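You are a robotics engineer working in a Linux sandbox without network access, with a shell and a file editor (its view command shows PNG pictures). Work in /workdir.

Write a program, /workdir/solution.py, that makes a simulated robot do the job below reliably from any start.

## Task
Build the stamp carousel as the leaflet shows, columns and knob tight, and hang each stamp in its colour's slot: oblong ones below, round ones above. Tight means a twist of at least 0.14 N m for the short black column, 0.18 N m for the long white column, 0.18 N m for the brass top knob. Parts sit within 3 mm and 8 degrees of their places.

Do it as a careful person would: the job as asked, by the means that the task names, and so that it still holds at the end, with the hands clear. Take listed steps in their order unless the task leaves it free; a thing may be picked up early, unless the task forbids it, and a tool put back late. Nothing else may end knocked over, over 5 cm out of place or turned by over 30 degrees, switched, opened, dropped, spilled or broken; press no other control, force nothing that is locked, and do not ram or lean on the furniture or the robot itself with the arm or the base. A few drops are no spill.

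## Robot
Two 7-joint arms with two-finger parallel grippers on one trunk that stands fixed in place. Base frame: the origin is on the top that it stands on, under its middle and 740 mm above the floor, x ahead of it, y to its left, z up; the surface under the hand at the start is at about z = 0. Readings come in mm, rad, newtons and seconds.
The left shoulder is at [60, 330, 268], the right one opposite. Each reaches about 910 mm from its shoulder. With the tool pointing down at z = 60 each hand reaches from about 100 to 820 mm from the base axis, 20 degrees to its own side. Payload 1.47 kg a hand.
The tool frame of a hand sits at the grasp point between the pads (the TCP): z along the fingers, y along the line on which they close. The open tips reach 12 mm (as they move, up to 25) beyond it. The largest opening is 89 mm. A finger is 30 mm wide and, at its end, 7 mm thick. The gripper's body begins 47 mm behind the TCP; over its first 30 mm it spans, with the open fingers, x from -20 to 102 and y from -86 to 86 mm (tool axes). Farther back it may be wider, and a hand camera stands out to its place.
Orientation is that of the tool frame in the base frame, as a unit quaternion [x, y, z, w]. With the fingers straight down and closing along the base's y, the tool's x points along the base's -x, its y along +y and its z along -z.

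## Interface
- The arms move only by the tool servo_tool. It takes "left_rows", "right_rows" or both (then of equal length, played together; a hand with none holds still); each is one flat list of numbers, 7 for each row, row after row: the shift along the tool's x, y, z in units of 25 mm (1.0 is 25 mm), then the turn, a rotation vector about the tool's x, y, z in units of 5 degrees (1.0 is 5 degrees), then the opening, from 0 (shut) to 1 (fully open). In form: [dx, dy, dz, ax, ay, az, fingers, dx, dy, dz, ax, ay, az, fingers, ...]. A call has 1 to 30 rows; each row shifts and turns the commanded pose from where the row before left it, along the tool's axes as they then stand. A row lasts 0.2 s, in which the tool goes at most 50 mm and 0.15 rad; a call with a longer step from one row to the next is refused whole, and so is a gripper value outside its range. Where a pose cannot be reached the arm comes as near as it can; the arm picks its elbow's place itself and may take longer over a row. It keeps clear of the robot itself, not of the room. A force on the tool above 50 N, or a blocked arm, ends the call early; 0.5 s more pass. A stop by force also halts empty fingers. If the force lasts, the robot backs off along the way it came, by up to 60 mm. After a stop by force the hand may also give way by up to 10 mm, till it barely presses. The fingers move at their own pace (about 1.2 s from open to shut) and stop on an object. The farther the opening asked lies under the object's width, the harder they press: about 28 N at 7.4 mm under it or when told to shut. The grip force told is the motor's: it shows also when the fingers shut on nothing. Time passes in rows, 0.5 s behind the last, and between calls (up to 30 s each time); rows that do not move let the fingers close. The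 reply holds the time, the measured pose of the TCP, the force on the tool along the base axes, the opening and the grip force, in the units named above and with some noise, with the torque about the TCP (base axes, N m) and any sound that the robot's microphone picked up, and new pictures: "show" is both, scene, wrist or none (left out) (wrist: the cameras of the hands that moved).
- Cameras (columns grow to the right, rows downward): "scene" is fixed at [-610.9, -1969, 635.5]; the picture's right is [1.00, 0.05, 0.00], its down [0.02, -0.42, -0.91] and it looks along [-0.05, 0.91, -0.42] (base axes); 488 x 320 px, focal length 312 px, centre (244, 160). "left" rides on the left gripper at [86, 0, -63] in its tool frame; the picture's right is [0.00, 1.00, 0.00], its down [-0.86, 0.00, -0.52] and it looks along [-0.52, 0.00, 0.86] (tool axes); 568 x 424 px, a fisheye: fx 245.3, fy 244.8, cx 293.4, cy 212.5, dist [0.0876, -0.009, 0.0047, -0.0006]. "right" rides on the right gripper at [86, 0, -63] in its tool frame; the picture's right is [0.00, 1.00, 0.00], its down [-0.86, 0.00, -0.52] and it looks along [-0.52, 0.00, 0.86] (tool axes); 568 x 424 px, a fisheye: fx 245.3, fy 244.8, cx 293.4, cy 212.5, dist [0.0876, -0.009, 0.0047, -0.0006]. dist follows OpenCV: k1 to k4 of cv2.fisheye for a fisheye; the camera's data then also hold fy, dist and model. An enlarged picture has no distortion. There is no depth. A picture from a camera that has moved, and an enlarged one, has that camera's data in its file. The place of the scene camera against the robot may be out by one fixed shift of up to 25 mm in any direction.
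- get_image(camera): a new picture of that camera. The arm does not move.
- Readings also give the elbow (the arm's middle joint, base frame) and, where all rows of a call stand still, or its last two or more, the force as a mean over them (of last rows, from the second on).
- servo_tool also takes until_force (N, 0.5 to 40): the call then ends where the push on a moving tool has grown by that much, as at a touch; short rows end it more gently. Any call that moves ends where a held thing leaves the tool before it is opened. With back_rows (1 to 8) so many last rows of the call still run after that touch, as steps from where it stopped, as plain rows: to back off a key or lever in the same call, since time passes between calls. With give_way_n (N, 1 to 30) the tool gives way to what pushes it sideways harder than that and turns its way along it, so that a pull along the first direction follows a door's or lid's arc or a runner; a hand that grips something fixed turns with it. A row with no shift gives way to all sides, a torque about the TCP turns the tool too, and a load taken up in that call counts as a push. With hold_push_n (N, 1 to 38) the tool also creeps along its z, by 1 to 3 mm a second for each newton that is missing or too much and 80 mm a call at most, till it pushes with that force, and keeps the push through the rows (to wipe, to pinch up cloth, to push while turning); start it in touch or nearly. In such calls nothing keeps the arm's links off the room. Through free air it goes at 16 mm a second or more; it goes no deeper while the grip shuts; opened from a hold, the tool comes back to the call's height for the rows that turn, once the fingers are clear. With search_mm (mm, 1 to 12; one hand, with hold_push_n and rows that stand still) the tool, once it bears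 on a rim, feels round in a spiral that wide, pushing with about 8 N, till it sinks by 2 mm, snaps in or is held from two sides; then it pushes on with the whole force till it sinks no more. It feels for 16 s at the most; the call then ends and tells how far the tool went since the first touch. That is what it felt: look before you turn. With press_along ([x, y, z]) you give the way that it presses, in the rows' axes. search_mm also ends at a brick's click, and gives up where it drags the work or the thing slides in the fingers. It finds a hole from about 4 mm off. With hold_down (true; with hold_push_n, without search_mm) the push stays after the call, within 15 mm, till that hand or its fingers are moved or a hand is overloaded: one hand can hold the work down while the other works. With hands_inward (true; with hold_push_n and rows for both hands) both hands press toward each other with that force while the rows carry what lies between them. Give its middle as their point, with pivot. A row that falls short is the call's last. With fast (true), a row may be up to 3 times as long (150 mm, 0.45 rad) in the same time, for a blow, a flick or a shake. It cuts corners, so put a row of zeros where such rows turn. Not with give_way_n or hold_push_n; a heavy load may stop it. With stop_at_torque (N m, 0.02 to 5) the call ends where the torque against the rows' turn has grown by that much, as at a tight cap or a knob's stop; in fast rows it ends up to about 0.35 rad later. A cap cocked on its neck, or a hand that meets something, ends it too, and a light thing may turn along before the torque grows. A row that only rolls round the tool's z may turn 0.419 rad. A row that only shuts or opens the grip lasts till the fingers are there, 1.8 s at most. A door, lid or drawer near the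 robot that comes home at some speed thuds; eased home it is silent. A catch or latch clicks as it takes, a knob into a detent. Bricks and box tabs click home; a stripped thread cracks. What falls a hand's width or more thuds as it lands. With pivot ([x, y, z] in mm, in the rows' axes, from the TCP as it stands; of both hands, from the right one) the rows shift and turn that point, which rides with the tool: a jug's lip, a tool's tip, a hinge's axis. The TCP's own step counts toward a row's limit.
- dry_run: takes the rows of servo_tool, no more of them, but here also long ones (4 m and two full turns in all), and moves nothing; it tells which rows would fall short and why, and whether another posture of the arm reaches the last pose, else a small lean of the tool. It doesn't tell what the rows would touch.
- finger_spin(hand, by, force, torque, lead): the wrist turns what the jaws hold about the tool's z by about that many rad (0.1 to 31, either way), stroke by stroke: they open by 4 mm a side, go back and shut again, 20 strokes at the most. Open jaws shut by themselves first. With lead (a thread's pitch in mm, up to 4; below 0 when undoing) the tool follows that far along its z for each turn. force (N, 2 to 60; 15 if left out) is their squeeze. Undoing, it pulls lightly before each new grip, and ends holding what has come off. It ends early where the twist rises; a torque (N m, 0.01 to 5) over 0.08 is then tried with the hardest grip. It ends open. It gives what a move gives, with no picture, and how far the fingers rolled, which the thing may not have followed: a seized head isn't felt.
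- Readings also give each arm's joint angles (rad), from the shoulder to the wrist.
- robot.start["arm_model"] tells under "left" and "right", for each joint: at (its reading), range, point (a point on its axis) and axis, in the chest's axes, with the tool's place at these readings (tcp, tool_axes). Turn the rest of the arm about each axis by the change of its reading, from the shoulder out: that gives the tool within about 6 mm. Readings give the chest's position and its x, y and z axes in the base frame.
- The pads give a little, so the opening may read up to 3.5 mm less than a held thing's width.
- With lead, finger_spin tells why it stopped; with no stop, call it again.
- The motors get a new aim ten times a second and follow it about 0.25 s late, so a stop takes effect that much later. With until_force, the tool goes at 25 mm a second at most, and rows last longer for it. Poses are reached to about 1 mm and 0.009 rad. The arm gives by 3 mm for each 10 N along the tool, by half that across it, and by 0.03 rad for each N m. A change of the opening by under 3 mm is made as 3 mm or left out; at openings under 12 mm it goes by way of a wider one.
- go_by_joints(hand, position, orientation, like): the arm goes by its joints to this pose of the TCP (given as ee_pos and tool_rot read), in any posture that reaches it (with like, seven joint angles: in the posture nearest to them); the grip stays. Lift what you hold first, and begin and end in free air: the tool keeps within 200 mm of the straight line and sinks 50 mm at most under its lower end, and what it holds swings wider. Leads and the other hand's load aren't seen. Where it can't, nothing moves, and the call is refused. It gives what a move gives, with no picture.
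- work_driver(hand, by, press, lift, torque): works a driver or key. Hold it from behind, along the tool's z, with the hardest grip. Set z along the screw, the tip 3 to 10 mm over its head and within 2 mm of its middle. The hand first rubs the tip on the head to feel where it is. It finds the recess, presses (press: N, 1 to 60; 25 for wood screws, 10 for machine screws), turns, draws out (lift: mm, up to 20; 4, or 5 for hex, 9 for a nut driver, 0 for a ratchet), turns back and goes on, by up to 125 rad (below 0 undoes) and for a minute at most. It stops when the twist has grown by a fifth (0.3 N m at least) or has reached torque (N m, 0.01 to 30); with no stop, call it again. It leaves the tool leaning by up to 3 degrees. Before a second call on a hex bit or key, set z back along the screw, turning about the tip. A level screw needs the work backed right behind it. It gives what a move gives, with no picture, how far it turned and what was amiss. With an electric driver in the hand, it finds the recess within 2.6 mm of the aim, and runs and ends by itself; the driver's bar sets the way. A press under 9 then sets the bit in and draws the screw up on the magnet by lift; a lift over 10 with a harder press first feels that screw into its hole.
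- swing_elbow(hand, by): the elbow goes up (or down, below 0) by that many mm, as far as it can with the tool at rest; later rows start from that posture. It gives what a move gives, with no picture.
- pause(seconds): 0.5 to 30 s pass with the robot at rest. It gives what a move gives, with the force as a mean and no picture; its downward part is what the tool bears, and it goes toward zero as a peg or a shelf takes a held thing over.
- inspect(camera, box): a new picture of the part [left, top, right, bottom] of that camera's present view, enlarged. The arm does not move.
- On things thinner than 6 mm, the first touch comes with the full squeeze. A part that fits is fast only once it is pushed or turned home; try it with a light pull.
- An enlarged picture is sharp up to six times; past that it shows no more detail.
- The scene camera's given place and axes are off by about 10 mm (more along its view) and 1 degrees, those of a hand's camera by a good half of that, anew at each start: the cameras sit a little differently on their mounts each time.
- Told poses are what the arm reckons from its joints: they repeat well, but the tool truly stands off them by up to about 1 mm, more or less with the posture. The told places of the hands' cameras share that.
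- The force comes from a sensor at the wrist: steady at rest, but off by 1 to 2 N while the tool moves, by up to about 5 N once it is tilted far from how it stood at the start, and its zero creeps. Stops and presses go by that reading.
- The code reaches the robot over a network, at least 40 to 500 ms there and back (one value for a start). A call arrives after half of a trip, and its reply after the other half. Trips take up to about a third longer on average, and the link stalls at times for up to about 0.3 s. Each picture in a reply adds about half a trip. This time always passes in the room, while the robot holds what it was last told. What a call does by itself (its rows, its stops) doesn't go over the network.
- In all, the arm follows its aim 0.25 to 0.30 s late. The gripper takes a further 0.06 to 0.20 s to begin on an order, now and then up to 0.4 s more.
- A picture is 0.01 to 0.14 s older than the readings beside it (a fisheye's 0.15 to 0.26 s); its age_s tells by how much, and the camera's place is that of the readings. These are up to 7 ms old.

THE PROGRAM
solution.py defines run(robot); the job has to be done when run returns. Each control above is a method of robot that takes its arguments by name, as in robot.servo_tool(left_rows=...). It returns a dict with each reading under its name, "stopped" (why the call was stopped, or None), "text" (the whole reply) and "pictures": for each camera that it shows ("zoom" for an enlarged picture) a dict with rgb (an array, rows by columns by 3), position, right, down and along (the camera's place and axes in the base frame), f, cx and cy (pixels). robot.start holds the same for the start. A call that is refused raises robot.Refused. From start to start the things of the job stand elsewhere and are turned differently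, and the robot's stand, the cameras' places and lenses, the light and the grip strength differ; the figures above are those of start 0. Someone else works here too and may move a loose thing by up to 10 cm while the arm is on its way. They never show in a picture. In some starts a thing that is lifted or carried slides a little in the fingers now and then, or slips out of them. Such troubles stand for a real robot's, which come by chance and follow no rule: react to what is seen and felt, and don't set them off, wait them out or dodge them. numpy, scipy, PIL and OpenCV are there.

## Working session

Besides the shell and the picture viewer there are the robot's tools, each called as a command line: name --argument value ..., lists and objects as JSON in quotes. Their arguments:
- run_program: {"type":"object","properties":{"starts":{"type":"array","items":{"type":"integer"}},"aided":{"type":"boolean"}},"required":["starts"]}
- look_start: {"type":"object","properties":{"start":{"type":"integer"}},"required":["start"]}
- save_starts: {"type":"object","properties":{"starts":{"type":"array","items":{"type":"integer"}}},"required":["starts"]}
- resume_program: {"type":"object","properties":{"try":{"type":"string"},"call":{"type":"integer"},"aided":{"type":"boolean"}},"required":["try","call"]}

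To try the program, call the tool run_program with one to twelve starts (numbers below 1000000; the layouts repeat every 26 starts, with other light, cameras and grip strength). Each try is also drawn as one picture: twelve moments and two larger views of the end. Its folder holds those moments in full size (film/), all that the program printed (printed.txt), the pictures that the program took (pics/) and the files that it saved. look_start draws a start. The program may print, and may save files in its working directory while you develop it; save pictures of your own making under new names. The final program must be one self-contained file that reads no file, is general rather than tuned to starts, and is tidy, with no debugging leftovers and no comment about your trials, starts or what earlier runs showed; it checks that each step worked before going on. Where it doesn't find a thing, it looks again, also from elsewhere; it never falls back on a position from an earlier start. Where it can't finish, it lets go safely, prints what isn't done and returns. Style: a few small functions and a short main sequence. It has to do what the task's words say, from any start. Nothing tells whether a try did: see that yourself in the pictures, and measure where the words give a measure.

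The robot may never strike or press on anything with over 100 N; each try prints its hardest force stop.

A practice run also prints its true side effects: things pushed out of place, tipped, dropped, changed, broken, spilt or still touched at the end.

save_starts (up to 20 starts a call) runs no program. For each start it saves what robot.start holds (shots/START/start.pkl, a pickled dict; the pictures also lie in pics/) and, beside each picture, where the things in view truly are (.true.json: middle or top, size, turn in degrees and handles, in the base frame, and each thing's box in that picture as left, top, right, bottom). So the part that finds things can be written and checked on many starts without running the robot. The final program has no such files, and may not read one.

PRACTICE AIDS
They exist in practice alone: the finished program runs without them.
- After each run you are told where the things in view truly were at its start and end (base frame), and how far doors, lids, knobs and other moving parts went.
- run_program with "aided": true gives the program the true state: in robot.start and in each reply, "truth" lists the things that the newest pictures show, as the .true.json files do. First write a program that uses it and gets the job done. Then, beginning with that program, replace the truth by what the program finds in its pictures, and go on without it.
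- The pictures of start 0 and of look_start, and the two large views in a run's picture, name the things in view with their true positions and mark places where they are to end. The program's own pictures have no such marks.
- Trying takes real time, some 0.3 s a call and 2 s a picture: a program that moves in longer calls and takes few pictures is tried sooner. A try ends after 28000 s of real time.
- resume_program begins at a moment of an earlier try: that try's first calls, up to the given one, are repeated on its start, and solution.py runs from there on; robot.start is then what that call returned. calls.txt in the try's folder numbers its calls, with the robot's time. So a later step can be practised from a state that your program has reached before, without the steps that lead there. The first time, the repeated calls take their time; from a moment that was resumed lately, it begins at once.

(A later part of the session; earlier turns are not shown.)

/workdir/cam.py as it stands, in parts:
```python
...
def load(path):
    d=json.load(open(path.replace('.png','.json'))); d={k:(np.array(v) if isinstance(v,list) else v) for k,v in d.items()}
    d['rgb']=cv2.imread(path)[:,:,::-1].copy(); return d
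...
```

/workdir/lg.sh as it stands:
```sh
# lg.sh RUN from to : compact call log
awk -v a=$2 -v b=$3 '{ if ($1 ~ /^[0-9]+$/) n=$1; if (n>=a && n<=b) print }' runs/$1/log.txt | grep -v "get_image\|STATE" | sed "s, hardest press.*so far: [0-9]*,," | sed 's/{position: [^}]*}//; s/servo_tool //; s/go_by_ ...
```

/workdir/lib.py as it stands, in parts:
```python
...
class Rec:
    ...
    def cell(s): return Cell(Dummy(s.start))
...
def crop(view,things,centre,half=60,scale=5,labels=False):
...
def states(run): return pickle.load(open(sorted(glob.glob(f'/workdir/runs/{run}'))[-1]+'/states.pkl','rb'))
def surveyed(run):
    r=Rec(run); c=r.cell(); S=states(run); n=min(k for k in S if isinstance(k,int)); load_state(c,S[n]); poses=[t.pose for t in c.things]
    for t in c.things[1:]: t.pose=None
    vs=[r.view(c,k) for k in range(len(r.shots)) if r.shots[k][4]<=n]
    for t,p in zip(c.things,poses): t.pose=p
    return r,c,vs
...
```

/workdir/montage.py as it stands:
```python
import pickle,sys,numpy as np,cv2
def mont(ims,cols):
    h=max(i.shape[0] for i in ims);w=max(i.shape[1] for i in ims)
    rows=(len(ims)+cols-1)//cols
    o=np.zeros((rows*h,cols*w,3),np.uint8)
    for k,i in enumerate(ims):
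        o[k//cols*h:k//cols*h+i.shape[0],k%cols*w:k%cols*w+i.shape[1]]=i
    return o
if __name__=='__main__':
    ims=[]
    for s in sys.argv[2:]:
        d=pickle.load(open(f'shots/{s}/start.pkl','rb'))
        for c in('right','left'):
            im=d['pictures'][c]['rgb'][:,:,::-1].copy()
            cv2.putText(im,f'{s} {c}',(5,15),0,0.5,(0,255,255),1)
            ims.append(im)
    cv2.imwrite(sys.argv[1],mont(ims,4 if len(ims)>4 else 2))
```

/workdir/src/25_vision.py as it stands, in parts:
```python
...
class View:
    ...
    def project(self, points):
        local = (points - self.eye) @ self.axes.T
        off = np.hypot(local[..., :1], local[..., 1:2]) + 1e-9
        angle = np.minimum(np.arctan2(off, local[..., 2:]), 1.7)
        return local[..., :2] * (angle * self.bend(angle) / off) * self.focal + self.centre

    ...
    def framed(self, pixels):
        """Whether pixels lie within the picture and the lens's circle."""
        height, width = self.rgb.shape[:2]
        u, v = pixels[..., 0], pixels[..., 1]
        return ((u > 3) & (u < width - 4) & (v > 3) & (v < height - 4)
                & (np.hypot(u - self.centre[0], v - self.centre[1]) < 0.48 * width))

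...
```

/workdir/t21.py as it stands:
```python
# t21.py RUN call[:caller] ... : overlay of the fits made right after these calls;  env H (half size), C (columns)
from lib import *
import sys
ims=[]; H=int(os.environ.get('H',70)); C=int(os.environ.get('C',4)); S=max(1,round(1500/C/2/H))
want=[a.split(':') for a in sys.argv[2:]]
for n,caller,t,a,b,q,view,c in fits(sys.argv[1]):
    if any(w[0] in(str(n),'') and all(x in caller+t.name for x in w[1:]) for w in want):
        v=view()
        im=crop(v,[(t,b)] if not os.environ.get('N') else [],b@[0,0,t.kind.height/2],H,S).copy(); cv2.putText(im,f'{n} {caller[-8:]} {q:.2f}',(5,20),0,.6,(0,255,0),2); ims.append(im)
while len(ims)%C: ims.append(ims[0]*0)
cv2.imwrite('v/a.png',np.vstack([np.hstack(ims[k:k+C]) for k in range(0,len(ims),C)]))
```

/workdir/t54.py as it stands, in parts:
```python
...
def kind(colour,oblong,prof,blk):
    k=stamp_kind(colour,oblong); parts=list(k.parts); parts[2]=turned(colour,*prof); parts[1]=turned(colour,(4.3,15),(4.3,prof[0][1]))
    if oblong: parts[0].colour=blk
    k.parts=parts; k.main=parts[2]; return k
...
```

```bash
cd /workdir && cat > t57.py <<'EOF'
# label confidence at the start of each seat step
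from lib import *
import sys,re
for d in sorted(glob.glob('runs/04[01]_*')):
    run=os.path.basename(d); S=states(run); c=Rec(run).cell(); out={}; first={}
    for k,s in S.items():
        if isinstance(k,int):
            for t,x in zip(c.things,s['things']):
                if t.kind.labels: first.setdefault(t.name,x[4])
            for h in s['hands']:
                if h[5] and c.things[h[5]].kind.labels: out[c.things[h[5]].name]=s['things'][h[5]][4]
    print(run,' '.join(f'{k[:3]} {first[k]:.1f}/{v:.1f}' for k,v in out.items()))
EOF
python3 t57.py
```

```text
040_start28 blu 9.2/2.8 red 2.1/2.8 ora 1.5/2.8 yel 4.1/2.9 gre 1.7/2.8 tea 4.7/2.9 pur 2.6/2.9 bla 0.5/2.8
040_start29 red 1.9/3.4 ora 5.2/3.4 yel 0.2/3.4 gre 0.6/2.5 tea 5.0/3.4 blu 3.0/3.4 pur 6.0/3.4 bla 0.5/3.3
040_start30 yel 6.5/2.5 blu 5.3/3.1 red 10.0/3.0 ora 5.1/3.1
040_start38 blu 7.5/2.2 red 1.9/3.0 ora 5.1/3.0 yel 3.5/3.0 gre 3.6/3.4 tea 2.6/3.4 pur 3.4/3.4 bla 1.9/3.0
040_start40 
040_start41 red 1.5/3.1 ora 3.6/3.1 yel 2.3/3.1 gre 5.0/2.3 tea 2.9/3.0 blu 9.0/3.1 pur 1.6/1.0 bla 1.1/3.1
041_start42 red 3.9/3.1 ora 3.7/1.0 yel 10.5/3.0 gre 6.6/1.7 tea 7.2/3.0 blu 10.1/3.1 pur 1.6/3.1 bla 4.8/3.0
041_start43 tea 13.9/3.4 red 3.6/3.4 ora 2.8/3.4 yel 5.5/3.4 gre 6.7/3.4 blu 4.1/3.4 pur 5.4/3.4 bla 0.7/0.7
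041_start44 ora 13.3/2.9 pur 5.1/3.0
041_start45 bla 9.3/2.9 red 7.6/2.9 ora 6.7/2.9 yel 0.2/0.9 gre 6.8/3.1 tea 2.0/3.1 blu 4.0/3.1 pur 2.0/2.9
041_start46 red 0.3/2.9 ora 3.2/3.2 yel 2.0/1.3 gre 1.4/1.0 tea 3.7/3.3 blu 5.4/3.3 pur 7.9/3.2 bla 7.1/3.2
041_start48 ora 11.5/3.4 red 1.5/3.4 yel 0.7/0.5 gre 3.8/3.4 tea 5.9/3.1 blu 5.2/3.4 pur 0.5/0.5 bla 7.9/3.4
041_start49 red 0.8/2.6 ora 5.8/3.2 yel 3.7/3.3 gre 0.0/0.0 tea 5.2/3.2 blu 1.7/3.3 pur 1.0/3.3 bla 0.9/3.3
041_start50 red 6.1/3.2 ora 2.6/3.2 yel 3.5/3.2 gre 1.4/3.2 tea 5.0/3.1 blu 11.3/3.1 pur 1.9/3.2 bla 2.3/1.0
041_start51 gre 12.5/2.8 pur 2.1/2.8
```

```bash
cd /workdir && H=60 python3 t21.py 041_start49 352 356 364 376 377 353 357 365 378 ; sed -n 349,380p runs/041_start49/log.txt | cut -c1-120
```

```text
# == take green oblong stamp right at [ 217.5 -347.     0. ] open 34 hold axis [0.45, 0.0, -0.89] d -105
294 726.9 servo_tool R {n: 1,d: [0.0,0.0,0.0],o: 34} p[392.5,112.1,165.6] F[0.1,0.0,0.6] T[0.01,0.03,0.0] w33.7
295 729.8 go_by_joints R {position: [227.1,-331.1,103.6]} p[226.8,-331.2,103.2] F[0.0,-0.3,0.6] T[0.09,-0.02,-0.01] w33.
297  get_image R  pic59
# fit check_target green oblong stamp q0.89 d[-1.3 -0.9  0. ] w[ 0.  0. -2.] at[ 216.1 -347.9    0. ]
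298 732.3 servo_tool R {n: 1,d: [1.4,-0.1,0.7],o: 34,w: [-1.0,-0.0,2.0]} p[226.5,-332.3,103.3] F[0.2,-0.4,0.5] T[0.1,0.0
299 734.4 servo_tool R {until_force: 3,n: 2,d: [-0.0,0.0,34.2],o: 34} p[217.2,-345.4,73.6] F[0.1,-0.2,0.6] T[0.09,-0.02,
301  get_image R  pic60
# fit check_target green oblong stamp q0.91 d[ 0. -0.  0.] w[0.  0.  3.1] at[ 216.2 -347.9    0. ]
302 737.5 servo_tool R {n: 1,d: [0.0,0.0,0.0],o: 0} p[217.3,-345.3,73.7] F[0.2,-0.1,0.6] T[0.06,-0.01,-0.01] w22.0
303 739.0 servo_tool R {n: 4,d: [38.5,-0.0,-75.8],o: 0} p[216.5,-345.3,158.1] F[0.1,-0.4,0.0] T[0.09,0.0,-0.02] w22.0
# STATE 303
# == seat green oblong stamp right
304 741.3 go_by_joints R {position: [410.5,-114.1,257.2]} p[410.9,-114.2,256.9] F[0.0,-0.1,0.2] T[0.06,0.0,0.0] w22.0 dq
305 743.5 go_by_joints R {position: [391.7,193.8,164.7]} p[391.3,194.2,164.5] F[0.2,0.2,0.3] T[0.01,0.04,-0.01] w22.0 dq
307  get_image R  pic61
# fit check_hold green oblong stamp q0.86 d[-1.3  0.2  0.6] w[-0.   0.7  0.2] at[395.9 191.   89.8]
# fit check_hold green oblong stamp q0.80 d[-1.1  0.3  0.5] w[ 0.2  0.7 -2.6] at[395.  190.5  90.1]
# fit check_carousel large disc q0.65 d[ 0.5 -0.8  0. ] w[0.  0.  0.1] at[319.7 112.7  86. ]
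308 746.1 servo_tool R {n: 1,d: [-0.0,-0.1,-0.0],o: 0} p[391.5,193.8,164.4] F[0.0,0.1,0.1] T[0.03,0.01,0.01] w22.0
309 748.0 servo_tool R {until_force: 3,n: 2,d: [-14.0,-0.0,27.7],o: 0} p[391.6,193.8,133.6] F[-0.2,0.0,0.4] T[0.04,0.0,0
310 751.4 servo_tool R {until_force: 4,n: 13,d: [8.4,29.0,4.3],o: 0} p[370.8,172.9,133.7] F[1.6,-0.9,-0.3] T[-0.02,-0.08
311 753.5 servo_tool R {until_force: 2.5,n: 8,d: [2.5,8.6,1.3],o: 0} p[366.9,169.0,133.3] F[1.5,0.5,0.2] T[0.03,-0.05,0.
312 755.5 servo_tool R {until_force: 6,n: 1,d: [-4.7,-0.6,8.8],o: 0} p[367.1,169.4,123.7] F[1.8,-1.0,-0.1] T[-0.01,-0.06
313 757.3 servo_tool R {until_force: 2.5,n: 4,d: [-2.7,0.0,5.4],o: 0} p[366.9,169.6,119.6] F[0.6,-0.6,1.3] T[0.0,-0.03,0
314 758.5 servo_tool R {n: 1,d: [0.0,0.0,0.0],o: 31} p[366.4,169.9,119.4] F[-0.1,0.1,0.4] T[0.01,-0.01,0.01] w30.4
# == check_seat green oblong stamp
316  get_image R  pic62
317 761.1 servo_tool R {n: 2,d: [0.0,-0.0,-51.0],o: 31} p[355.5,190.4,164.5] F[-0.1,0.2,0.4] T[0.02,0.02,0.01] w30.4
# fit find_on_carousel green oblong stamp q0.90 d[ 0.1  0.1 -0.2] w[ 2.  -0.9  3. ] at[370.2 168.7  45.8]
# STATE 317
# == take teal oblong stamp left at [146.1  47.7   0. ] open 40 hold axis [0.0, 0.0, -1.0] d -0
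```

```bash
cd /workdir && W=200 sh lg.sh 041_start44 195 262
```

```text
# fit check_target large disc q0.74 d[0.1 0.2 0. ] w[ 0.  0. -0.] at[285.2 470.1   0. ]
197 469.3 L {n:1,o:0} p[285.3,469.6,30.5] F[-0.1,-0.3,-0.1] w31.7
198 470.9 L {n:4,d:[0.0,0.0,-85.0],o:0} p[285.2,469.4,115.3] F[0.1,0.0,-2.8] w31.7
# == seat large disc left
199 472.8 go L  p[284.1,326.9,213.2] F[0.1,0.2,-2.6] w31.7 dq0.01 j[0.01,-0.92,0.0,2.79,-0.0,1.27,0.63]
200 475.3 go L  p[316.7,161.5,166.6] F[0.2,0.0,-2.7] w31.7 dq0.03 j[0.55,-0.49,0.03,2.69,0.02,0.95,1.25]
# fit check_hold large disc q0.74 d[-0.1 -0.1 -1. ] w[-0.2  0.3 -0.2] at[316.8 161.6 137.2]
# fit check_hold large disc q0.74 d[-0.1 -0.2 -1. ] w[-0.2  0.3 -0.2] at[316.7 161.6 137.2]
203 478.2 L {n:1,d:[0.2,0.2,1.0],o:0} p[316.8,161.0,165.9] F[0.2,0.0,-2.6] w31.7
204 482.8 L {uf:2.5,n:19,d:[0.1,0.2,55.0],o:0} p[316.8,161.3,116.4] F[0.2,0.2,-2.4] w31.7 TOUCH19
# fit find_on_carousel large disc q0.63 d[-0.2 -0.9  0. ] w[ 0.  0. -0.] at[316.3 161.1  86. ]
207 485.7 L {n:1,d:[0.1,0.1,-0.2],o:0} p[316.9,161.3,116.6] F[0.1,0.1,-2.5] w31.7
208 487.1 L {n:1,o:46} p[316.9,161.2,116.6] F[0.2,0.1,-0.1] w46.1
# == check_seat large disc
211 490.9 L {n:2,d:[0.0,-0.0,-39.5],o:46} p[317.1,160.5,155.9] F[0.2,0.0,-0.2] w46.1
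# fit find_on_carousel large disc q0.65 d[0.  0.7 0. ] w[ 0.   0.  -0.5] at[316.9 161.1  86. ]
# == take long white column right at [239.5 342.9  12.6] open 43 hold axis [-1.0, 0.0, -0.0] d -90
212 494.1 go L  p[197.6,545.2,356.4] F[0.4,0.1,-0.2] w46.1 dq0.03 j[-0.97,-0.75,-0.02,2.3,-0.01,1.59,0.01]
213 495.3 R {n:1,o:43} p[199.2,-543.7,356.2] F[-0.8,-0.4,-0.4] w42.8
214 499.4 go R  p[172.0,-458.9,287.0] F[-0.8,-1.4,0.4] w42.8 dq0.01 j[-0.78,-0.86,-0.18,2.52,0.04,1.74,1.01]
215 501.6 go R  p[150.5,-307.5,400.8] F[-0.6,-0.9,-0.5] w42.8 dq0.01 j[0.22,-1.2,0.01,2.3,0.0,2.04,0.0]
216 504.1 go R  p[358.2,-8.6,395.9] F[0.4,-0.1,-1.6] w42.8 dq0.01 j[0.52,0.0,0.51,1.57,-0.35,1.74,-0.0]
217 506.6 go R  p[258.4,329.2,108.4] F[-1.0,-0.3,0.2] w42.8 dq0.07 j[0.85,1.18,0.93,0.84,-0.65,1.43,-0.04]
# fit check_target long white column q0.61 d[0.3 0.9 0. ] w[ 0.   0.  -0.4] at[240.1 343.7  12.6]
220 509.4 R {n:1,d:[0.7,0.4,-0.1],o:43} p[258.9,330.0,108.3] F[-1.4,-0.3,0.1] w42.8
221 513.3 R {uf:3,n:3,d:[0.0,-0.0,77.8],o:43} p[243.9,331.0,31.6] F[-1.3,-0.3,0.1] w42.8
# fit check_target long white column q0.74 d[-0.3  0.6  0. ] w[ 0.   0.  -0.2] at[239.9 344.3  12.6]
224 516.8 R {n:1,o:0} p[243.7,331.1,32.0] F[-1.1,-0.1,0.2] w25.6
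225 518.5 R {n:4,d:[-0.0,-16.9,-83.3],o:0} p[243.6,330.6,116.5] F[-1.2,-0.5,-0.2] w25.6
# == hand_over long white column right
226 521.6 go R  p[383.5,73.1,395.9] F[1.5,-0.8,-2.4] w25.6 dq0.02 j[0.79,0.11,0.32,1.49,-0.44,1.54,0.67]
227 523.9 go R  p[309.5,-299.9,458.4] F[0.6,-1.3,-0.9] w25.6 dq0.01 j[0.71,-0.93,-0.28,2.11,-0.22,1.66,1.33]
228 526.5 go R  p[251.0,-48.7,170.2] F[-0.7,-1.8,1.4] w25.6 dq0.02 j[0.81,-0.66,-0.01,2.98,1.22,0.55,1.36]
# fit check_hold long white column q0.42 d[0.1 0.  0.5] w[ 0.  -1.1  0. ] at[250.  -45.5 144.9]
# fit check_hold long white column q0.50 d[-0.7  0.8  4.8] w[ 0.  -9.2 -3.6] at[251.5 -37.8 139.2]
231 529.4 L {n:1,o:46} p[198.0,545.0,356.1] F[0.4,0.1,0.0] w46.1
232 531.5 go L  p[359.3,293.5,300.1] F[0.2,0.1,-0.1] w46.1 dq0.01 j[-0.15,-0.83,-0.02,2.61,0.43,1.2,0.08]
233 533.3 go L  p[242.5,49.5,259.7] F[0.4,0.2,0.0] w46.1 dq0.22 j[0.55,-0.92,0.22,2.83,0.79,0.87,0.34]
234 537.2 L {uf:4,n:3,d:[0.0,-0.0,75.0],o:46} p[247.1,5.8,199.2] F[0.2,0.1,0.0] w46.1
235 538.8 L {n:1,o:0} p[247.3,5.9,200.2] F[-0.1,-0.8,1.5] w29.2
# !! Trying again:the fingers did not close well on the long white column.
# == back_off 
236 540.2 L {n:1,o:43} p[247.2,5.9,199.0] F[0.3,0.1,-0.1] w42.8
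237 541.5 L {n:2,d:[-0.0,-0.0,-40.0],o:43} p[244.9,29.4,231.6] F[0.1,-0.2,-0.2] w42.8
238 542.7 R {n:2,d:[-0.0,0.0,-40.0],o:0} p[250.1,-75.9,197.2] F[-0.2,1.7,-1.0] w25.6
# == set_down long white column right
239 544.9 go L  p[375.8,273.7,293.0] F[0.2,0.1,0.1] w42.8 dq0.01 j[-0.19,-0.78,0.13,2.57,0.44,1.15,0.15]
240 546.8 go L  p[197.9,545.5,356.2] F[0.3,-0.1,-0.1] w42.8 dq0.03 j[-0.97,-0.75,-0.03,2.3,-0.01,1.59,0.02]
241 551.6 go R  p[470.7,-21.2,125.1] F[-0.4,-1.0,-0.6] w25.6 dq0.01 j[0.58,0.2,-0.0,2.15,0.34,0.69,-0.33]
# fit check_hold long white column q0.23 d[ 0.5  0.  -0.5] w[ 0.  -0.2 -1.2] at[478.7  -5.7  98.1]
# fit check_hold long white column q0.36 d[ 0.3  0.1 -7.3] w[-0.   9.  -0.5] at[479.3  -9.1 110.3]
244 556.8 R {uf:3,n:3,d:[-8.9,12.9,61.0],o:0} p[470.1,-21.1,61.5] F[-0.7,-1.0,-0.7] w25.6
245 559.1 R {uf:3,n:15,d:[-4.0,5.7,27.1],o:0} p[470.4,-20.9,53.3] F[-1.2,-1.3,0.1] w25.6 TOUCH7
# !! Trying again:something is in the way of the long white column.
# == back_off 
246 560.5 R {n:2,d:[-0.0,-0.0,-40.0],o:0} p[470.2,-31.9,92.4] F[-0.7,-1.1,-0.3] w25.6
# == hand_over long white column right
247 562.8 go R  p[353.3,-24.8,217.6] F[-0.9,-1.9,0.4] w25.6 dq0.01 j[0.64,-0.33,0.0,2.52,0.65,0.74,0.65]
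248 564.9 go R  p[250.4,-48.6,169.6] F[-0.7,-1.9,0.8] w25.6 dq0.01 j[0.79,-0.66,0.0,2.97,1.22,0.56,1.36]
# fit check_hold long white column q0.49 d[0.5 0.1 0.5] w[-0.  -1.6  0.5] at[251.  -46.6 146.4]
# fit check_hold long white column q0.44 d[3.2 0.  0.6] w[-0.  -5.7  0.5] at[251.  -46.6 142.7]
251 568.2 L {n:1,o:46} p[198.7,545.0,356.2] F[0.3,-0.1,-0.2] w46.1
252 570.3 go L  p[360.1,288.4,301.4] F[0.1,-0.2,-0.1] w46.1 dq0.01 j[-0.1,-0.88,-0.01,2.64,0.39,1.15,0.16]
253 572.3 go L  p[241.2,58.6,252.9] F[0.5,0.1,0.0] w46.1 dq0.01 j[0.75,-1.02,0.0,2.98,0.81,0.7,0.28]
254 574.7 L {uf:4,n:3,d:[-0.0,-0.0,75.0],o:46} p[243.1,37.2,230.3] F[0.2,0.7,0.0] w46.1 TOUCH2
# !! Trying again:the fingers touched something on their way to the long white column.
# == back_off 
255 575.9 L {n:2,d:[0.0,0.0,-40.0],o:46} p[240.7,65.0,259.9] F[0.6,-0.3,0.1] w46.1
256 577.2 R {n:2,d:[-0.0,0.0,-40.0],o:0} p[251.3,-77.8,197.0] F[-1.2,-2.1,0.7] w25.6
# == hand_over long white column right
257 579.4 go L  p[355.3,295.3,303.1] F[0.3,-0.2,-0.1] w46.1 dq0.01 j[-0.13,-0.9,-0.01,2.64,0.39,1.17,0.14]
258 581.4 go L  p[197.8,545.3,355.3] F[0.3,-0.6,-0.7] w46.1 dq0.03 j[-0.97,-0.75,-0.02,2.3,-0.01,1.59,0.02]
259 582.7 go R  p[250.8,-48.6,170.2] F[-0.7,-1.9,1.0] w25.6 dq0.01 j[0.79,-0.66,-0.0,2.98,1.23,0.56,1.35]
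# fit check_hold long white column q0.41 d[ 0.   0.1 -0.3] w[ 0.  -0.2 -1.4] at[252.1 -47.5 148.1]
# fit check_hold long white column q0.44 d[3.9 0.1 1. ] w[ 0.  -8.8  1.3] at[250.2 -45.2 140.7]
262 585.6 L {n:1,o:46} p[198.3,545.3,355.8] F[0.2,0.0,-0.2] w46.1
```

```bash
cd /workdir && H=110 C=3 python3 t21.py 041_start44 223 230 243 250 && cp v/a.png v/b.png && python3 - <<'EOF'
from lib import *
r=Rec('041_start44'); n=0; last=None
for name,args,rep in r.rec[1:]:
    if isinstance(rep,str): continue
    n+=1; t=rep.get('truth'); t=t['things'] if isinstance(t,dict) else t or []
    for q in t:
        if 'white col' in q['name'] and 215<n<265: print(n,q)
EOF
```

```text
219 {'name': 'long white column', 'centre': [237.0, 295.0, 13.0], 'size': [26.0, 26.0, 98.0], 'yaw': -94.0, 'tilt': 90, 'foot_top_z': [0.0, 26.0]}
220 {'name': 'long white column', 'centre': [237.0, 295.0, 13.0], 'size': [26.0, 26.0, 98.0], 'yaw': -94.0, 'tilt': 90, 'foot_top_z': [0.0, 26.0]}
221 {'name': 'long white column', 'centre': [237.0, 295.0, 13.0], 'size': [26.0, 26.0, 98.0], 'yaw': -94.0, 'tilt': 90, 'foot_top_z': [0.0, 26.0]}
222 {'name': 'long white column', 'centre': [237.0, 295.0, 13.0], 'size': [26.0, 26.0, 98.0], 'yaw': -94.0, 'tilt': 90, 'foot_top_z': [0.0, 26.0]}
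223 {'name': 'long white column', 'centre': [237.0, 295.0, 13.0], 'size': [26.0, 26.0, 98.0], 'yaw': -94.0, 'tilt': 90, 'foot_top_z': [0.0, 26.0]}
224 {'name': 'long white column', 'centre': [237.0, 295.0, 13.0], 'size': [26.0, 26.0, 98.0], 'yaw': -10.0, 'tilt': 90, 'foot_top_z': [0.0, 26.0]}
225 {'name': 'long white column', 'centre': [237.0, 295.0, 98.0], 'size': [26.0, 26.0, 98.0], 'yaw': -17.0, 'tilt': 90, 'foot_top_z': [84.0, 111.0]}
226 {'name': 'long white column', 'centre': [360.0, 54.0, 369.0], 'size': [26.0, 26.0, 98.0], 'yaw': 142.0, 'tilt': 105, 'foot_top_z': [340.0, 399.0]}
227 {'name': 'long white column', 'centre': [291.0, -269.0, 438.0], 'size': [26.0, 26.0, 98.0], 'yaw': -174.0, 'tilt': 93, 'foot_top_z': [422.0, 454.0]}
228 {'name': 'long white column', 'centre': [251.0, -9.0, 182.0], 'size': [26.0, 26.0, 98.0], 'yaw': -74.0, 'tilt': 45, 'foot_top_z': [137.0, 228.0]}
229 {'name': 'long white column', 'centre': [251.0, -9.0, 182.0], 'size': [26.0, 26.0, 98.0], 'yaw': -74.0, 'tilt': 45, 'foot_top_z': [137.0, 227.0]}
243 {'name': 'long white column', 'centre': [442.0, -36.0, 94.0], 'size': [26.0, 26.0, 98.0], 'yaw': -140.0, 'tilt': 114, 'foot_top_z': [61.0, 126.0]}
244 {'name': 'long white column', 'centre': [442.0, -35.0, 30.0], 'size': [26.0, 26.0, 98.0], 'yaw': -140.0, 'tilt': 113, 'foot_top_z': [-2.0, 62.0]}
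245 {'name': 'long white column', 'centre': [442.0, -35.0, 22.0], 'size': [26.0, 26.0, 98.0], 'yaw': -140.0, 'tilt': 113, 'foot_top_z': [-9.0, 54.0]}
246 {'name': 'long white column', 'centre': [442.0, -46.0, 61.0], 'size': [26.0, 26.0, 98.0], 'yaw': -139.0, 'tilt': 113, 'foot_top_z': [29.0, 93.0]}
247 {'name': 'long white column', 'centre': [321.0, 2.0, 202.0], 'size': [26.0, 26.0, 98.0], 'yaw': -123.0, 'tilt': 91, 'foot_top_z': [185.0, 219.0]}
248 {'name': 'long white column', 'centre': [251.0, -4.0, 176.0], 'size': [26.0, 26.0, 98.0], 'yaw': -70.0, 'tilt': 61, 'foot_top_z': [139.0, 213.0]}
249 {'name': 'long white column', 'centre': [251.0, -4.0, 176.0], 'size': [26.0, 26.0, 98.0], 'yaw': -70.0, 'tilt': 61, 'foot_top_z': [139.0, 213.0]}
```

View /workdir/v/b.png

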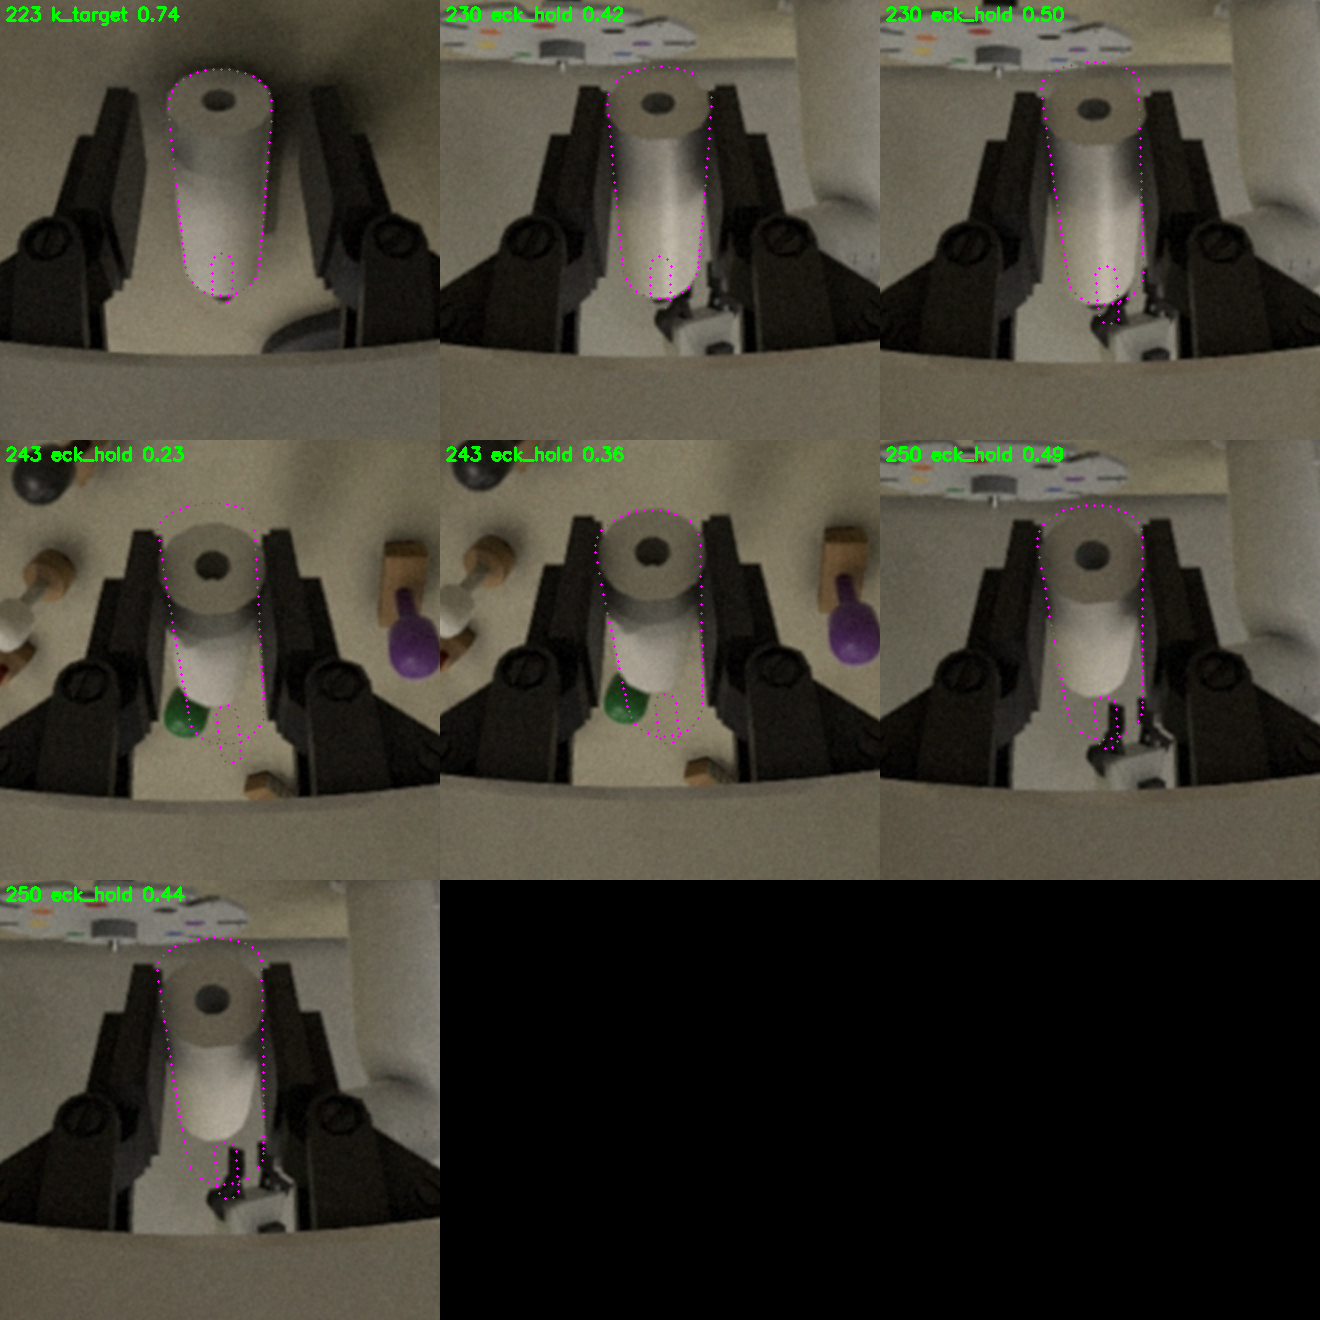

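```bash
cd /workdir && grep -n "^# search\|^# ==\|^# !!" runs/041_start51/log.txt | cut -c1-150 | head -90
```

```text
41:# search short black column [346.5 247.8  12.6] ax[-1.   0.1  0. ] yaw 0 lab 0.0 0.73* 0.72 0.72 0.40 0.39 0.39 0.20
42:# search large disc [307.3 396.8  -0. ] ax[0. 0. 1.] yaw 179 lab 0.0 0.68* 0.09 0.08 0.06
43:# search long white column [527.6 -64.9  12.6] ax[0. 1. 0.] yaw 0 lab 0.0 0.42* 0.42 0.41 0.41 0.40 0.40 0.40 0.40 0.39 0.39 0.38 0.38 0.38 0.37 0.
44:# search red oblong stamp LOST 0.78 0.78 0.40
45:# search orange oblong stamp [120.7 200.8   0. ] ax[0. 0. 1.] yaw -53 lab 9.9 0.67*
46:# search yellow oblong stamp [362.5 -79.3   0. ] ax[0. 0. 1.] yaw 72 lab 4.9 0.65* 0.34
47:# search green oblong stamp [194.4 172.7   0. ] ax[0. 0. 1.] yaw -53 lab 12.5 0.63* 0.32
48:# search teal oblong stamp [74.8 57.9  0. ] ax[0. 0. 1.] yaw 30 lab 9.2 0.51* 0.51*
49:# search blue oblong stamp [ 177.4 -110.     0. ] ax[0. 0. 1.] yaw -120 lab 1.2 0.71* 0.28
50:# search purple oblong stamp [462.1  17.6   0. ] ax[0. 0. 1.] yaw 36 lab 2.1 0.79*
51:# search black oblong stamp [ 338.3 -257.8    0. ] ax[0. 0. 1.] yaw -38 lab 1.4 0.69* 0.30 0.15
52:# search small disc [587.2 479.5   0. ] ax[0. 0. 1.] yaw 107 lab 0.0 0.60* 0.21 0.19 0.16
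53:# search brass knob [414.5 265.    0. ] ax[0. 0. 1.] yaw 0 lab 0.0 0.86*
54:# search red round stamp [ 515.1 -193.3    0. ] ax[0. 0. 1.] yaw 0 lab 0.0 0.83* 0.55
55:# search white round stamp [ 258.3 -256.     0. ] ax[0. 0. 1.] yaw 0 lab 0.0 0.52* 0.52* 0.35 0.27 0.26 0.23 0.19 0.18 0.17 0.16 0.15 0.15 0.13 0.1
56:# search green round stamp [ 285.7 -106.5    0. ] ax[0. 0. 1.] yaw 0 lab 0.0 0.76* 0.42
57:# search yellow round stamp [ 442.  -116.1    0. ] ax[0. 0. 1.] yaw 0 lab 0.0 0.85* 0.43
58:# search blue round stamp [ 304.3 -357.9    0. ] ax[0. 0. 1.] yaw 0 lab 0.0 0.77* 0.44
59:# search black round stamp [322.1 -14.4   0. ] ax[0. 0. 1.] yaw 0 lab 0.0 0.70* 0.48
61:# == locate red oblong stamp
72:# search red oblong stamp LOST 0.82 0.82 0.32 0.32 0.26 0.16 0.08 0.08 0.00
86:# search red oblong stamp LOST 0.79 0.79 0.26 0.26 0.22 0.16 0.08 0.08 0.03 0.00
94:# search red oblong stamp LOST 0.78 0.78
105:# search red oblong stamp LOST 0.77 0.77
106:# !! Trying again: the red oblong stamp is nowhere to be seen.
107:# == back_off 
110:# == take short black column left at [346.5 247.8  12.6] open 43 hold axis [-1.0, -0.0, 0.0] d 90
122:# == hand_over short black column left
136:# == seat short black column right
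153:# == check_seat short black column
157:# == find_carousel 
171:# == take green oblong stamp right at [194.4 172.7   0. ] open 40 hold axis [0.0, 0.0, -1.0] d 30
185:# == set_down green oblong stamp right
191:# !! Trying again: something is in the way of the green oblong stamp.
192:# == back_off 
195:# == set_down green oblong stamp right
202:# !! Trying again: something is in the way of the green oblong stamp.
203:# == back_off 
206:# == set_down green oblong stamp right
213:# !! Trying again: something is in the way of the green oblong stamp.
214:# == back_off 
217:# == set_down green oblong stamp right
224:# !! Trying again: something is in the way of the green oblong stamp.
225:# == back_off 
228:# == set_down green oblong stamp right
235:# !! Trying again: something is in the way of the green oblong stamp.
236:# == back_off 
239:# == set_down green oblong stamp right
246:# !! Trying again: something is in the way of the green oblong stamp.
247:# == back_off 
250:# == set_down green oblong stamp right
260:# == take black round stamp right at [322.1 -14.4   0. ] open 40 hold axis [0.0, 0.0, -1.0] d 50
265:# search red oblong stamp LOST 0.25 0.17 0.13
266:# search green oblong stamp LOST 0.30 0.00
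274:# == set_down black round stamp right
284:# == take large disc left at [307.3 396.8  -0. ] open 49 hold axis [0.0, 0.0, -1.0] d -164
297:# == seat large disc left
310:# == check_seat large disc
315:# == take yellow round stamp right at [ 442.  -116.1    0. ] open 40 hold axis [0.0, 0.0, -1.0] d 29
329:# == set_down yellow round stamp right
339:# == take yellow round stamp right at [ 467.3 -112.6    0. ] open 40 hold axis [-0.0, 0.0, -1.0] d 29
351:# == set_down yellow round stamp right
361:# == take purple oblong stamp left at [462.1  17.6   0. ] open 40 hold axis [0.0, 0.0, -1.0] d -0
375:# == set_down purple oblong stamp left
385:# == take purple oblong stamp right at [442.3 -37.6   0. ] open 40 hold axis [-0.0, 0.0, -1.0] d 0
399:# == set_down purple oblong stamp right
409:# == take purple oblong stamp right at [442.3 -62.6   0. ] open 40 hold axis [-0.0, 0.0, -1.0] d 0
421:# == set_down purple oblong stamp right
431:# == take purple oblong stamp right at [442.3 -37.6   0. ] open 40 hold axis [-0.0, 0.0, -1.0] d 0
443:# == set_down purple oblong stamp right
453:# == take purple oblong stamp right at [442.3 -62.6   0. ] open 40 hold axis [-0.0, 0.0, -1.0] d 0
465:# == set_down purple oblong stamp right
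475:# == take purple oblong stamp right at [442.3 -62.6   0. ] open 40 hold axis [-0.0, 0.0, -1.0] d 0
487:# == set_down purple oblong stamp right
497:# == take purple oblong stamp right at [442.3 -37.6   0. ] open 40 hold axis [-0.0, 0.0, -1.0] d 0
510:# == set_down purple oblong stamp right
520:# == take purple oblong stamp right at [442.3 -37.6   0. ] open 40 hold axis [-0.0, 0.0, -1.0] d 0
532:# == set_down purple oblong stamp right
542:# == take purple oblong stamp right at [442.3 -37.6   0. ] open 40 hold axis [-0.0, 0.0, -1.0] d 0
554:# == set_down purple oblong stamp right
564:# == take purple oblong stamp right at [442.3 -37.6   0. ] open 40 hold axis [-0.0, 0.0, -1.0] d 0
576:# == set_down purple oblong stamp right
586:# == take purple oblong stamp right at [442.3 -37.6   0. ] open 40 hold axis [-0.0, 0.0, -1.0] d 0
598:# == set_down purple oblong stamp right
608:# == take purple oblong stamp right at [442.3 -37.6   0. ] open 40 hold axis [-0.0, 0.0, -1.0] d 0
620:# == set_down purple oblong stamp right
630:# == take purple oblong stamp right at [442.3 -37.6   0. ] open 40 hold axis [-0.0, 0.0, -1.0] d 0
642:# == set_down purple oblong stamp right
651:# == leave 
653:# !! Not done: long white column, red oblong stamp, orange oblong stamp, yellow oblong stamp, green oblong stamp, teal oblong stamp, blue oblong s
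```

```bash
cd /workdir && cat t55.py; python3 - <<'EOF'
from lib import *
r,c,vs=surveyed('041_start51')
print(c.middle)
for rec in r.rec[:60]:
    pass
T={}
for name,args,rep in r.rec:
    if isinstance(rep,str): continue
    t=rep.get('truth'); t=t['things'] if isinstance(t,dict) else t or []
    for q in t: T.setdefault(q['name'],q)
for k,q in T.items():
    if 'column' in k or 'red ob' in k or 'leaf' in k or 'base' in k: print(q)
w=np.array(T['long white column']['centre'])
ims=[]
for v in vs:
    for p in (w,np.array([528,-90,10.])):
        if v.framed(v.project(p)) and np.linalg.norm(v.eye-p)<520: ims.append(crop(v,[],p,45,3,labels=True))
ims=ims[:15]
while len(ims)%3: ims.append(ims[0]*0)
cv2.imwrite('v/a.png',np.vstack([np.hstack(ims[k:k+3]) for k in range(0,len(ims),3)]))
EOF
```

```text
from lib import *
import sys
for run in sys.argv[1:]:
    r,c,vs=surveyed(run); old=[t.pose for t in c.things]
    for t in c.things[1:]: t.pose=None
    t0=time.time(); finds=search(c,vs,LIKELY); o=[]
    for t,p in list(zip(c.things,old))[1:]:
        best=max([r for r,th,pp in finds if th is t and t.pose and apart(pp.p,t.pose.p)<1e-6],default=0)
        if not t.pose: o.append(t.name+' LOST')
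        elif not p or apart(p.p,t.pose.p)>3 or best<.55: o.append(f'{t.name} {best:.2f} {t.pose.p.round()} was {p and p.p.round()}')
    print(run,'%.0fs'%(time.time()-t0),o,flush=True)
[317.3 112.4   0. ]
{'name': 'red oblong stamp', 'centre': [528.0, -108.0, 33.0], 'size': [42.0, 22.0, 65.0], 'yaw': 10.0, 'tilt': 0, 'foot_top_z': [0.0, 65.0]}
{'name': 'short black column', 'centre': [304.0, 253.0, 13.0], 'size': [26.0, 26.0, 86.0], 'yaw': 174.0, 'tilt': 90, 'foot_top_z': [0.0, 26.0]}
{'name': 'long white column', 'centre': [176.0, 19.0, 13.0], 'size': [26.0, 26.0, 98.0], 'yaw': 9.0, 'tilt': 90, 'foot_top_z': [0.0, 26.0]}
{'name': 'carousel leaflet', 'centre': [616.0, 134.0, 133.0], 'size': [420.0, 193.0, 265.0], 'yaw': -90.0, 'tilt': 0, 'foot_top_z': [0.0, 265.0]}
```

View /workdir/v/a.png

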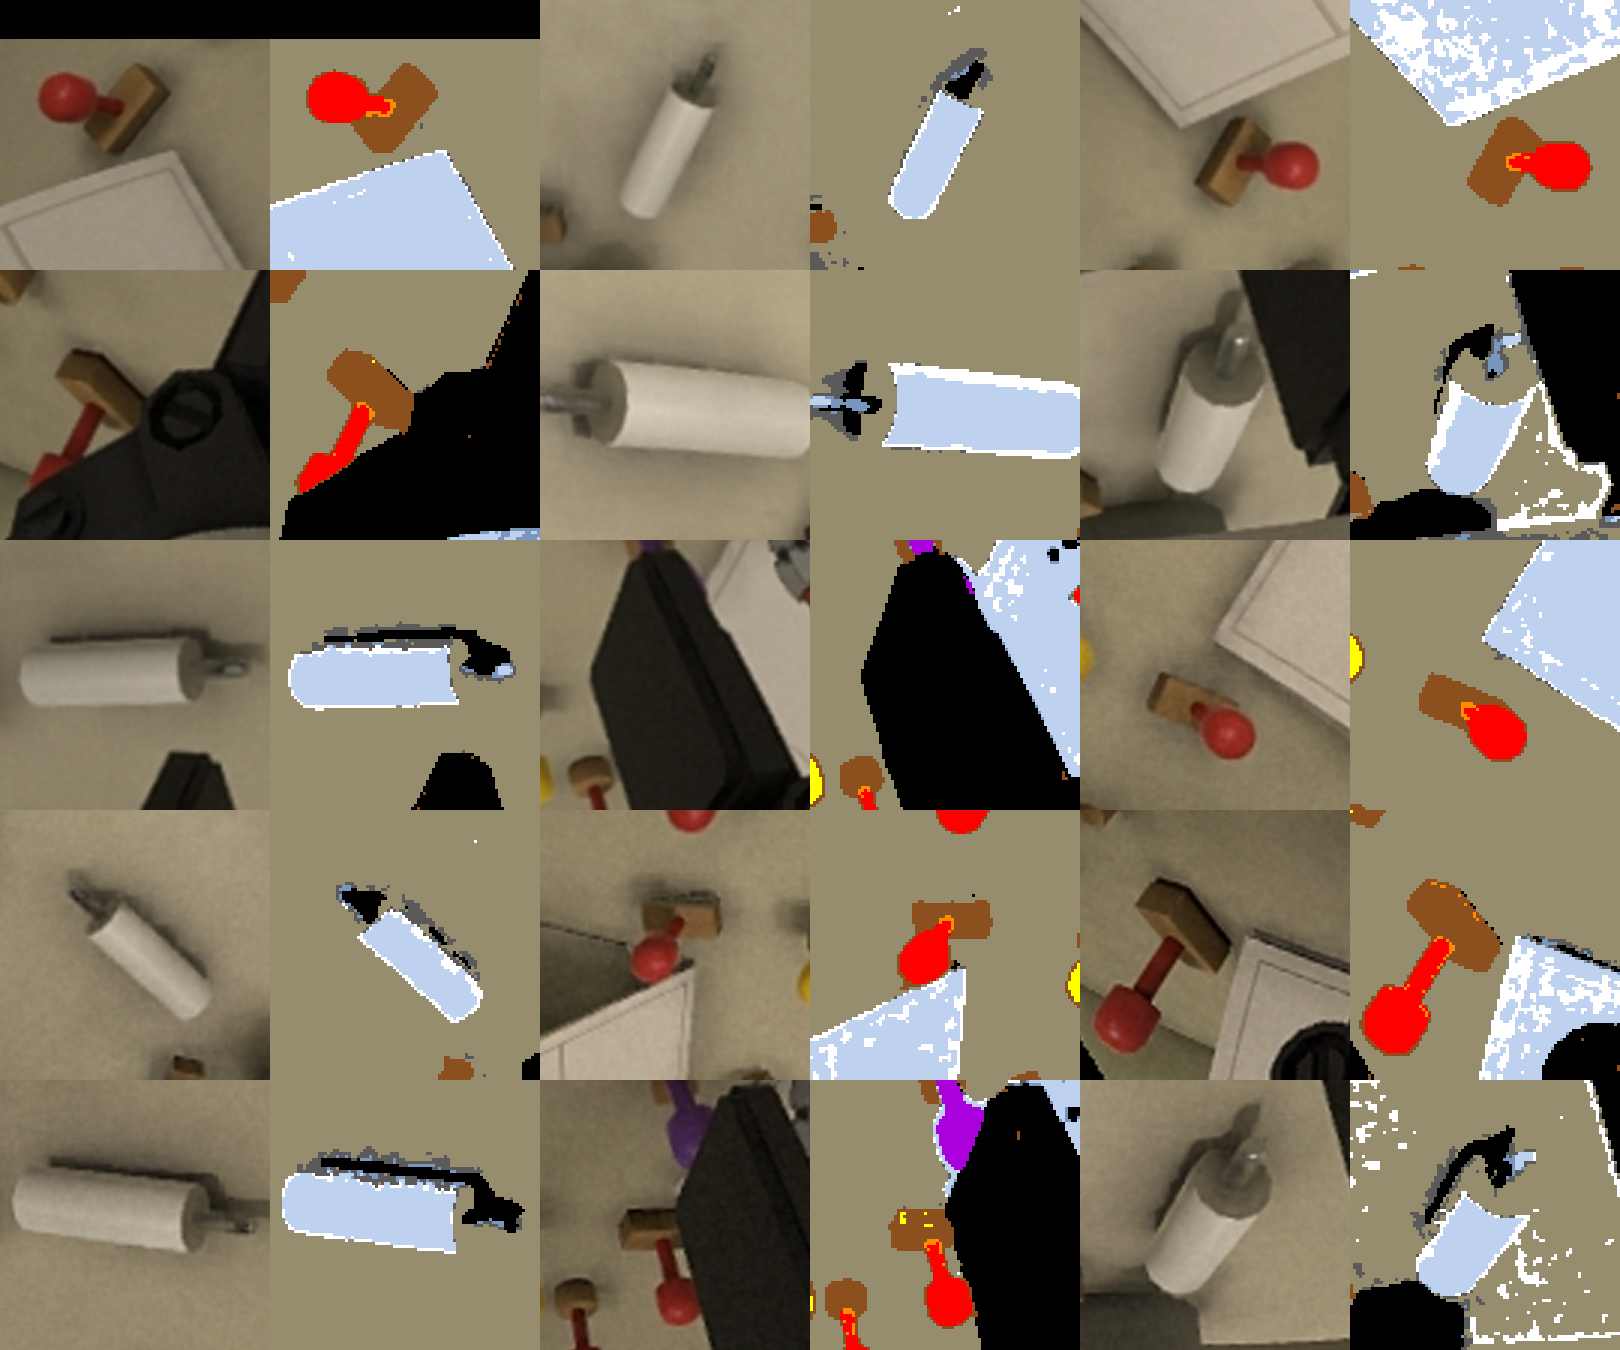

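```bash
cd /workdir && python3 - <<'EOF'
from lib import *
for d in sorted(glob.glob('runs/0[34]*_start*')):
    try: rec=pickle.load(open(d+'/rec.pkl','rb'))
    except Exception as e: continue
    T={}
    for name,args,rep in rec[:200]:
        if isinstance(rep,str): continue
        t=rep.get('truth'); t=t['things'] if isinstance(t,dict) else t or []
        for q in t: T.setdefault(q['name'],q)
    if 'carousel leaflet' in T:
        try: S=states(os.path.basename(d)); mid=np.array(S[min(k for k in S if isinstance(k,int))]['middle'])
        except: continue
        print(os.path.basename(d),int(d.split('start')[1])%26,mid[:2].round(),(T['carousel leaflet']['centre']-mid).round(),T['carousel leaflet']['yaw'],T['carousel leaflet']['size'])
EOF
python3 - <<'EOF'
import json,glob
for n in range(26):
    T={}
    for f in glob.glob(f'/workdir/shots/{n}/pics/*.true.json'):
        for t in json.load(open(f))['things']: T.setdefault(t['name'],t)
    l=T.get('carousel leaflet'); b=[v for k,v in T.items() if 'base' in k or 'carousel' in k and 'leaf' not in k]
    print(n,l and (l['centre'],l['yaw']),[(x['name'],x['centre']) for x in b])
EOF
```

```text
033_start31 5 [169. 160.] [313. -18. 133.] -90.0 [420.0, 193.0, 265.0]
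034_start26 0 [318. 161.] [299.  63. 133.] -89.0 [420.0, 193.0, 265.0]
034_start31 5 [169. 160.] [313. -18. 133.] -90.0 [420.0, 193.0, 265.0]
034_start36 10 [319. 111.] [313. -19. 133.] -90.0 [420.0, 193.0, 265.0]
040_start40 14 [318.  11.] [314. -19. 133.] -90.0 [420.0, 193.0, 265.0]
041_start44 18 [317. 161.] [315. -19. 133.] -90.0 [420.0, 193.0, 265.0]
041_start51 25 [317. 112.] [299.  22. 133.] -90.0 [420.0, 193.0, 265.0]
0 None []
1 None []
2 None []
3 None []
4 None []
5 None []
6 None []
7 None []
8 None []
9 None []
10 None []
11 None []
12 None []
13 None []
14 None []
15 None []
16 None []
17 None []
18 None []
19 None []
20 None []
21 None []
22 None []
23 None []
24 None []
25 None []
```

```bash
cd /workdir && ls runs/*/states.pkl | tr '\n' ' ' | sed 's,runs/,,g; s,/states.pkl,,g'; echo; cat mkfound.py; ls found | head -40 | tr '\n' ' '; python3 - <<'EOF'
from lib import *
r,c,vs=surveyed('041_start51')
ims=[cv2.resize(v.rgb[:,:,::-1],None,fx=.56,fy=.56,interpolation=cv2.INTER_AREA) for v in vs]
while len(ims)%5: ims.append(ims[0]*0)
cv2.imwrite('v/a.png',np.vstack([np.hstack(ims[k:k+5]) for k in range(0,len(ims),5)]))
EOF
```

```text
021_start5 022_start6 023_start7 024_start7 025_start7 026_start33 027_start33 028_start33 029_start32 030_start32 031_start32 032_start34 033_start31 033_start34 033_start35 034_start26 034_start31 034_start36 034_start37 034_start39 034_start47 035_start26 036_start26 037_start26 038_start26 039_start26 040_start28 040_start29 040_start30 040_start38 040_start40 040_start41 041_start42 041_start43 041_start44 041_start45 041_start46 041_start48 041_start49 041_start50 041_start51 
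from lib import *
os.makedirs('found',exist_ok=True); F={}
for d in sorted(glob.glob('runs/0[3-9]*')):
    if not os.path.exists(d+'/states.pkl'): continue
    rec=pickle.load(open(d+'/rec.pkl','rb'))
    if rec[0][2]['t']>0: continue
    S=states(d[5:]); n=int(d.split('start')[1])%26; c=shot(0)
    for k in sorted(k for k in S if isinstance(k,int))[:1]:
        for t,s in zip(c.things,S[k]['things']):
            if s[0] and 'base' not in t.name: F.setdefault(n,{})[t.name]=(s[0][0],np.array(s[0][1]))
for n,f in F.items(): pickle.dump(f,open(f'found/{n}.pkl','wb'))
print({n:len(f) for n,f in sorted(F.items())})
0.pkl 10.pkl 11.pkl 12.pkl 13.pkl 14.pkl 15.pkl 2.pkl 21.pkl 3.pkl 4.pkl 5.pkl 8.pkl 9.pkl 
```

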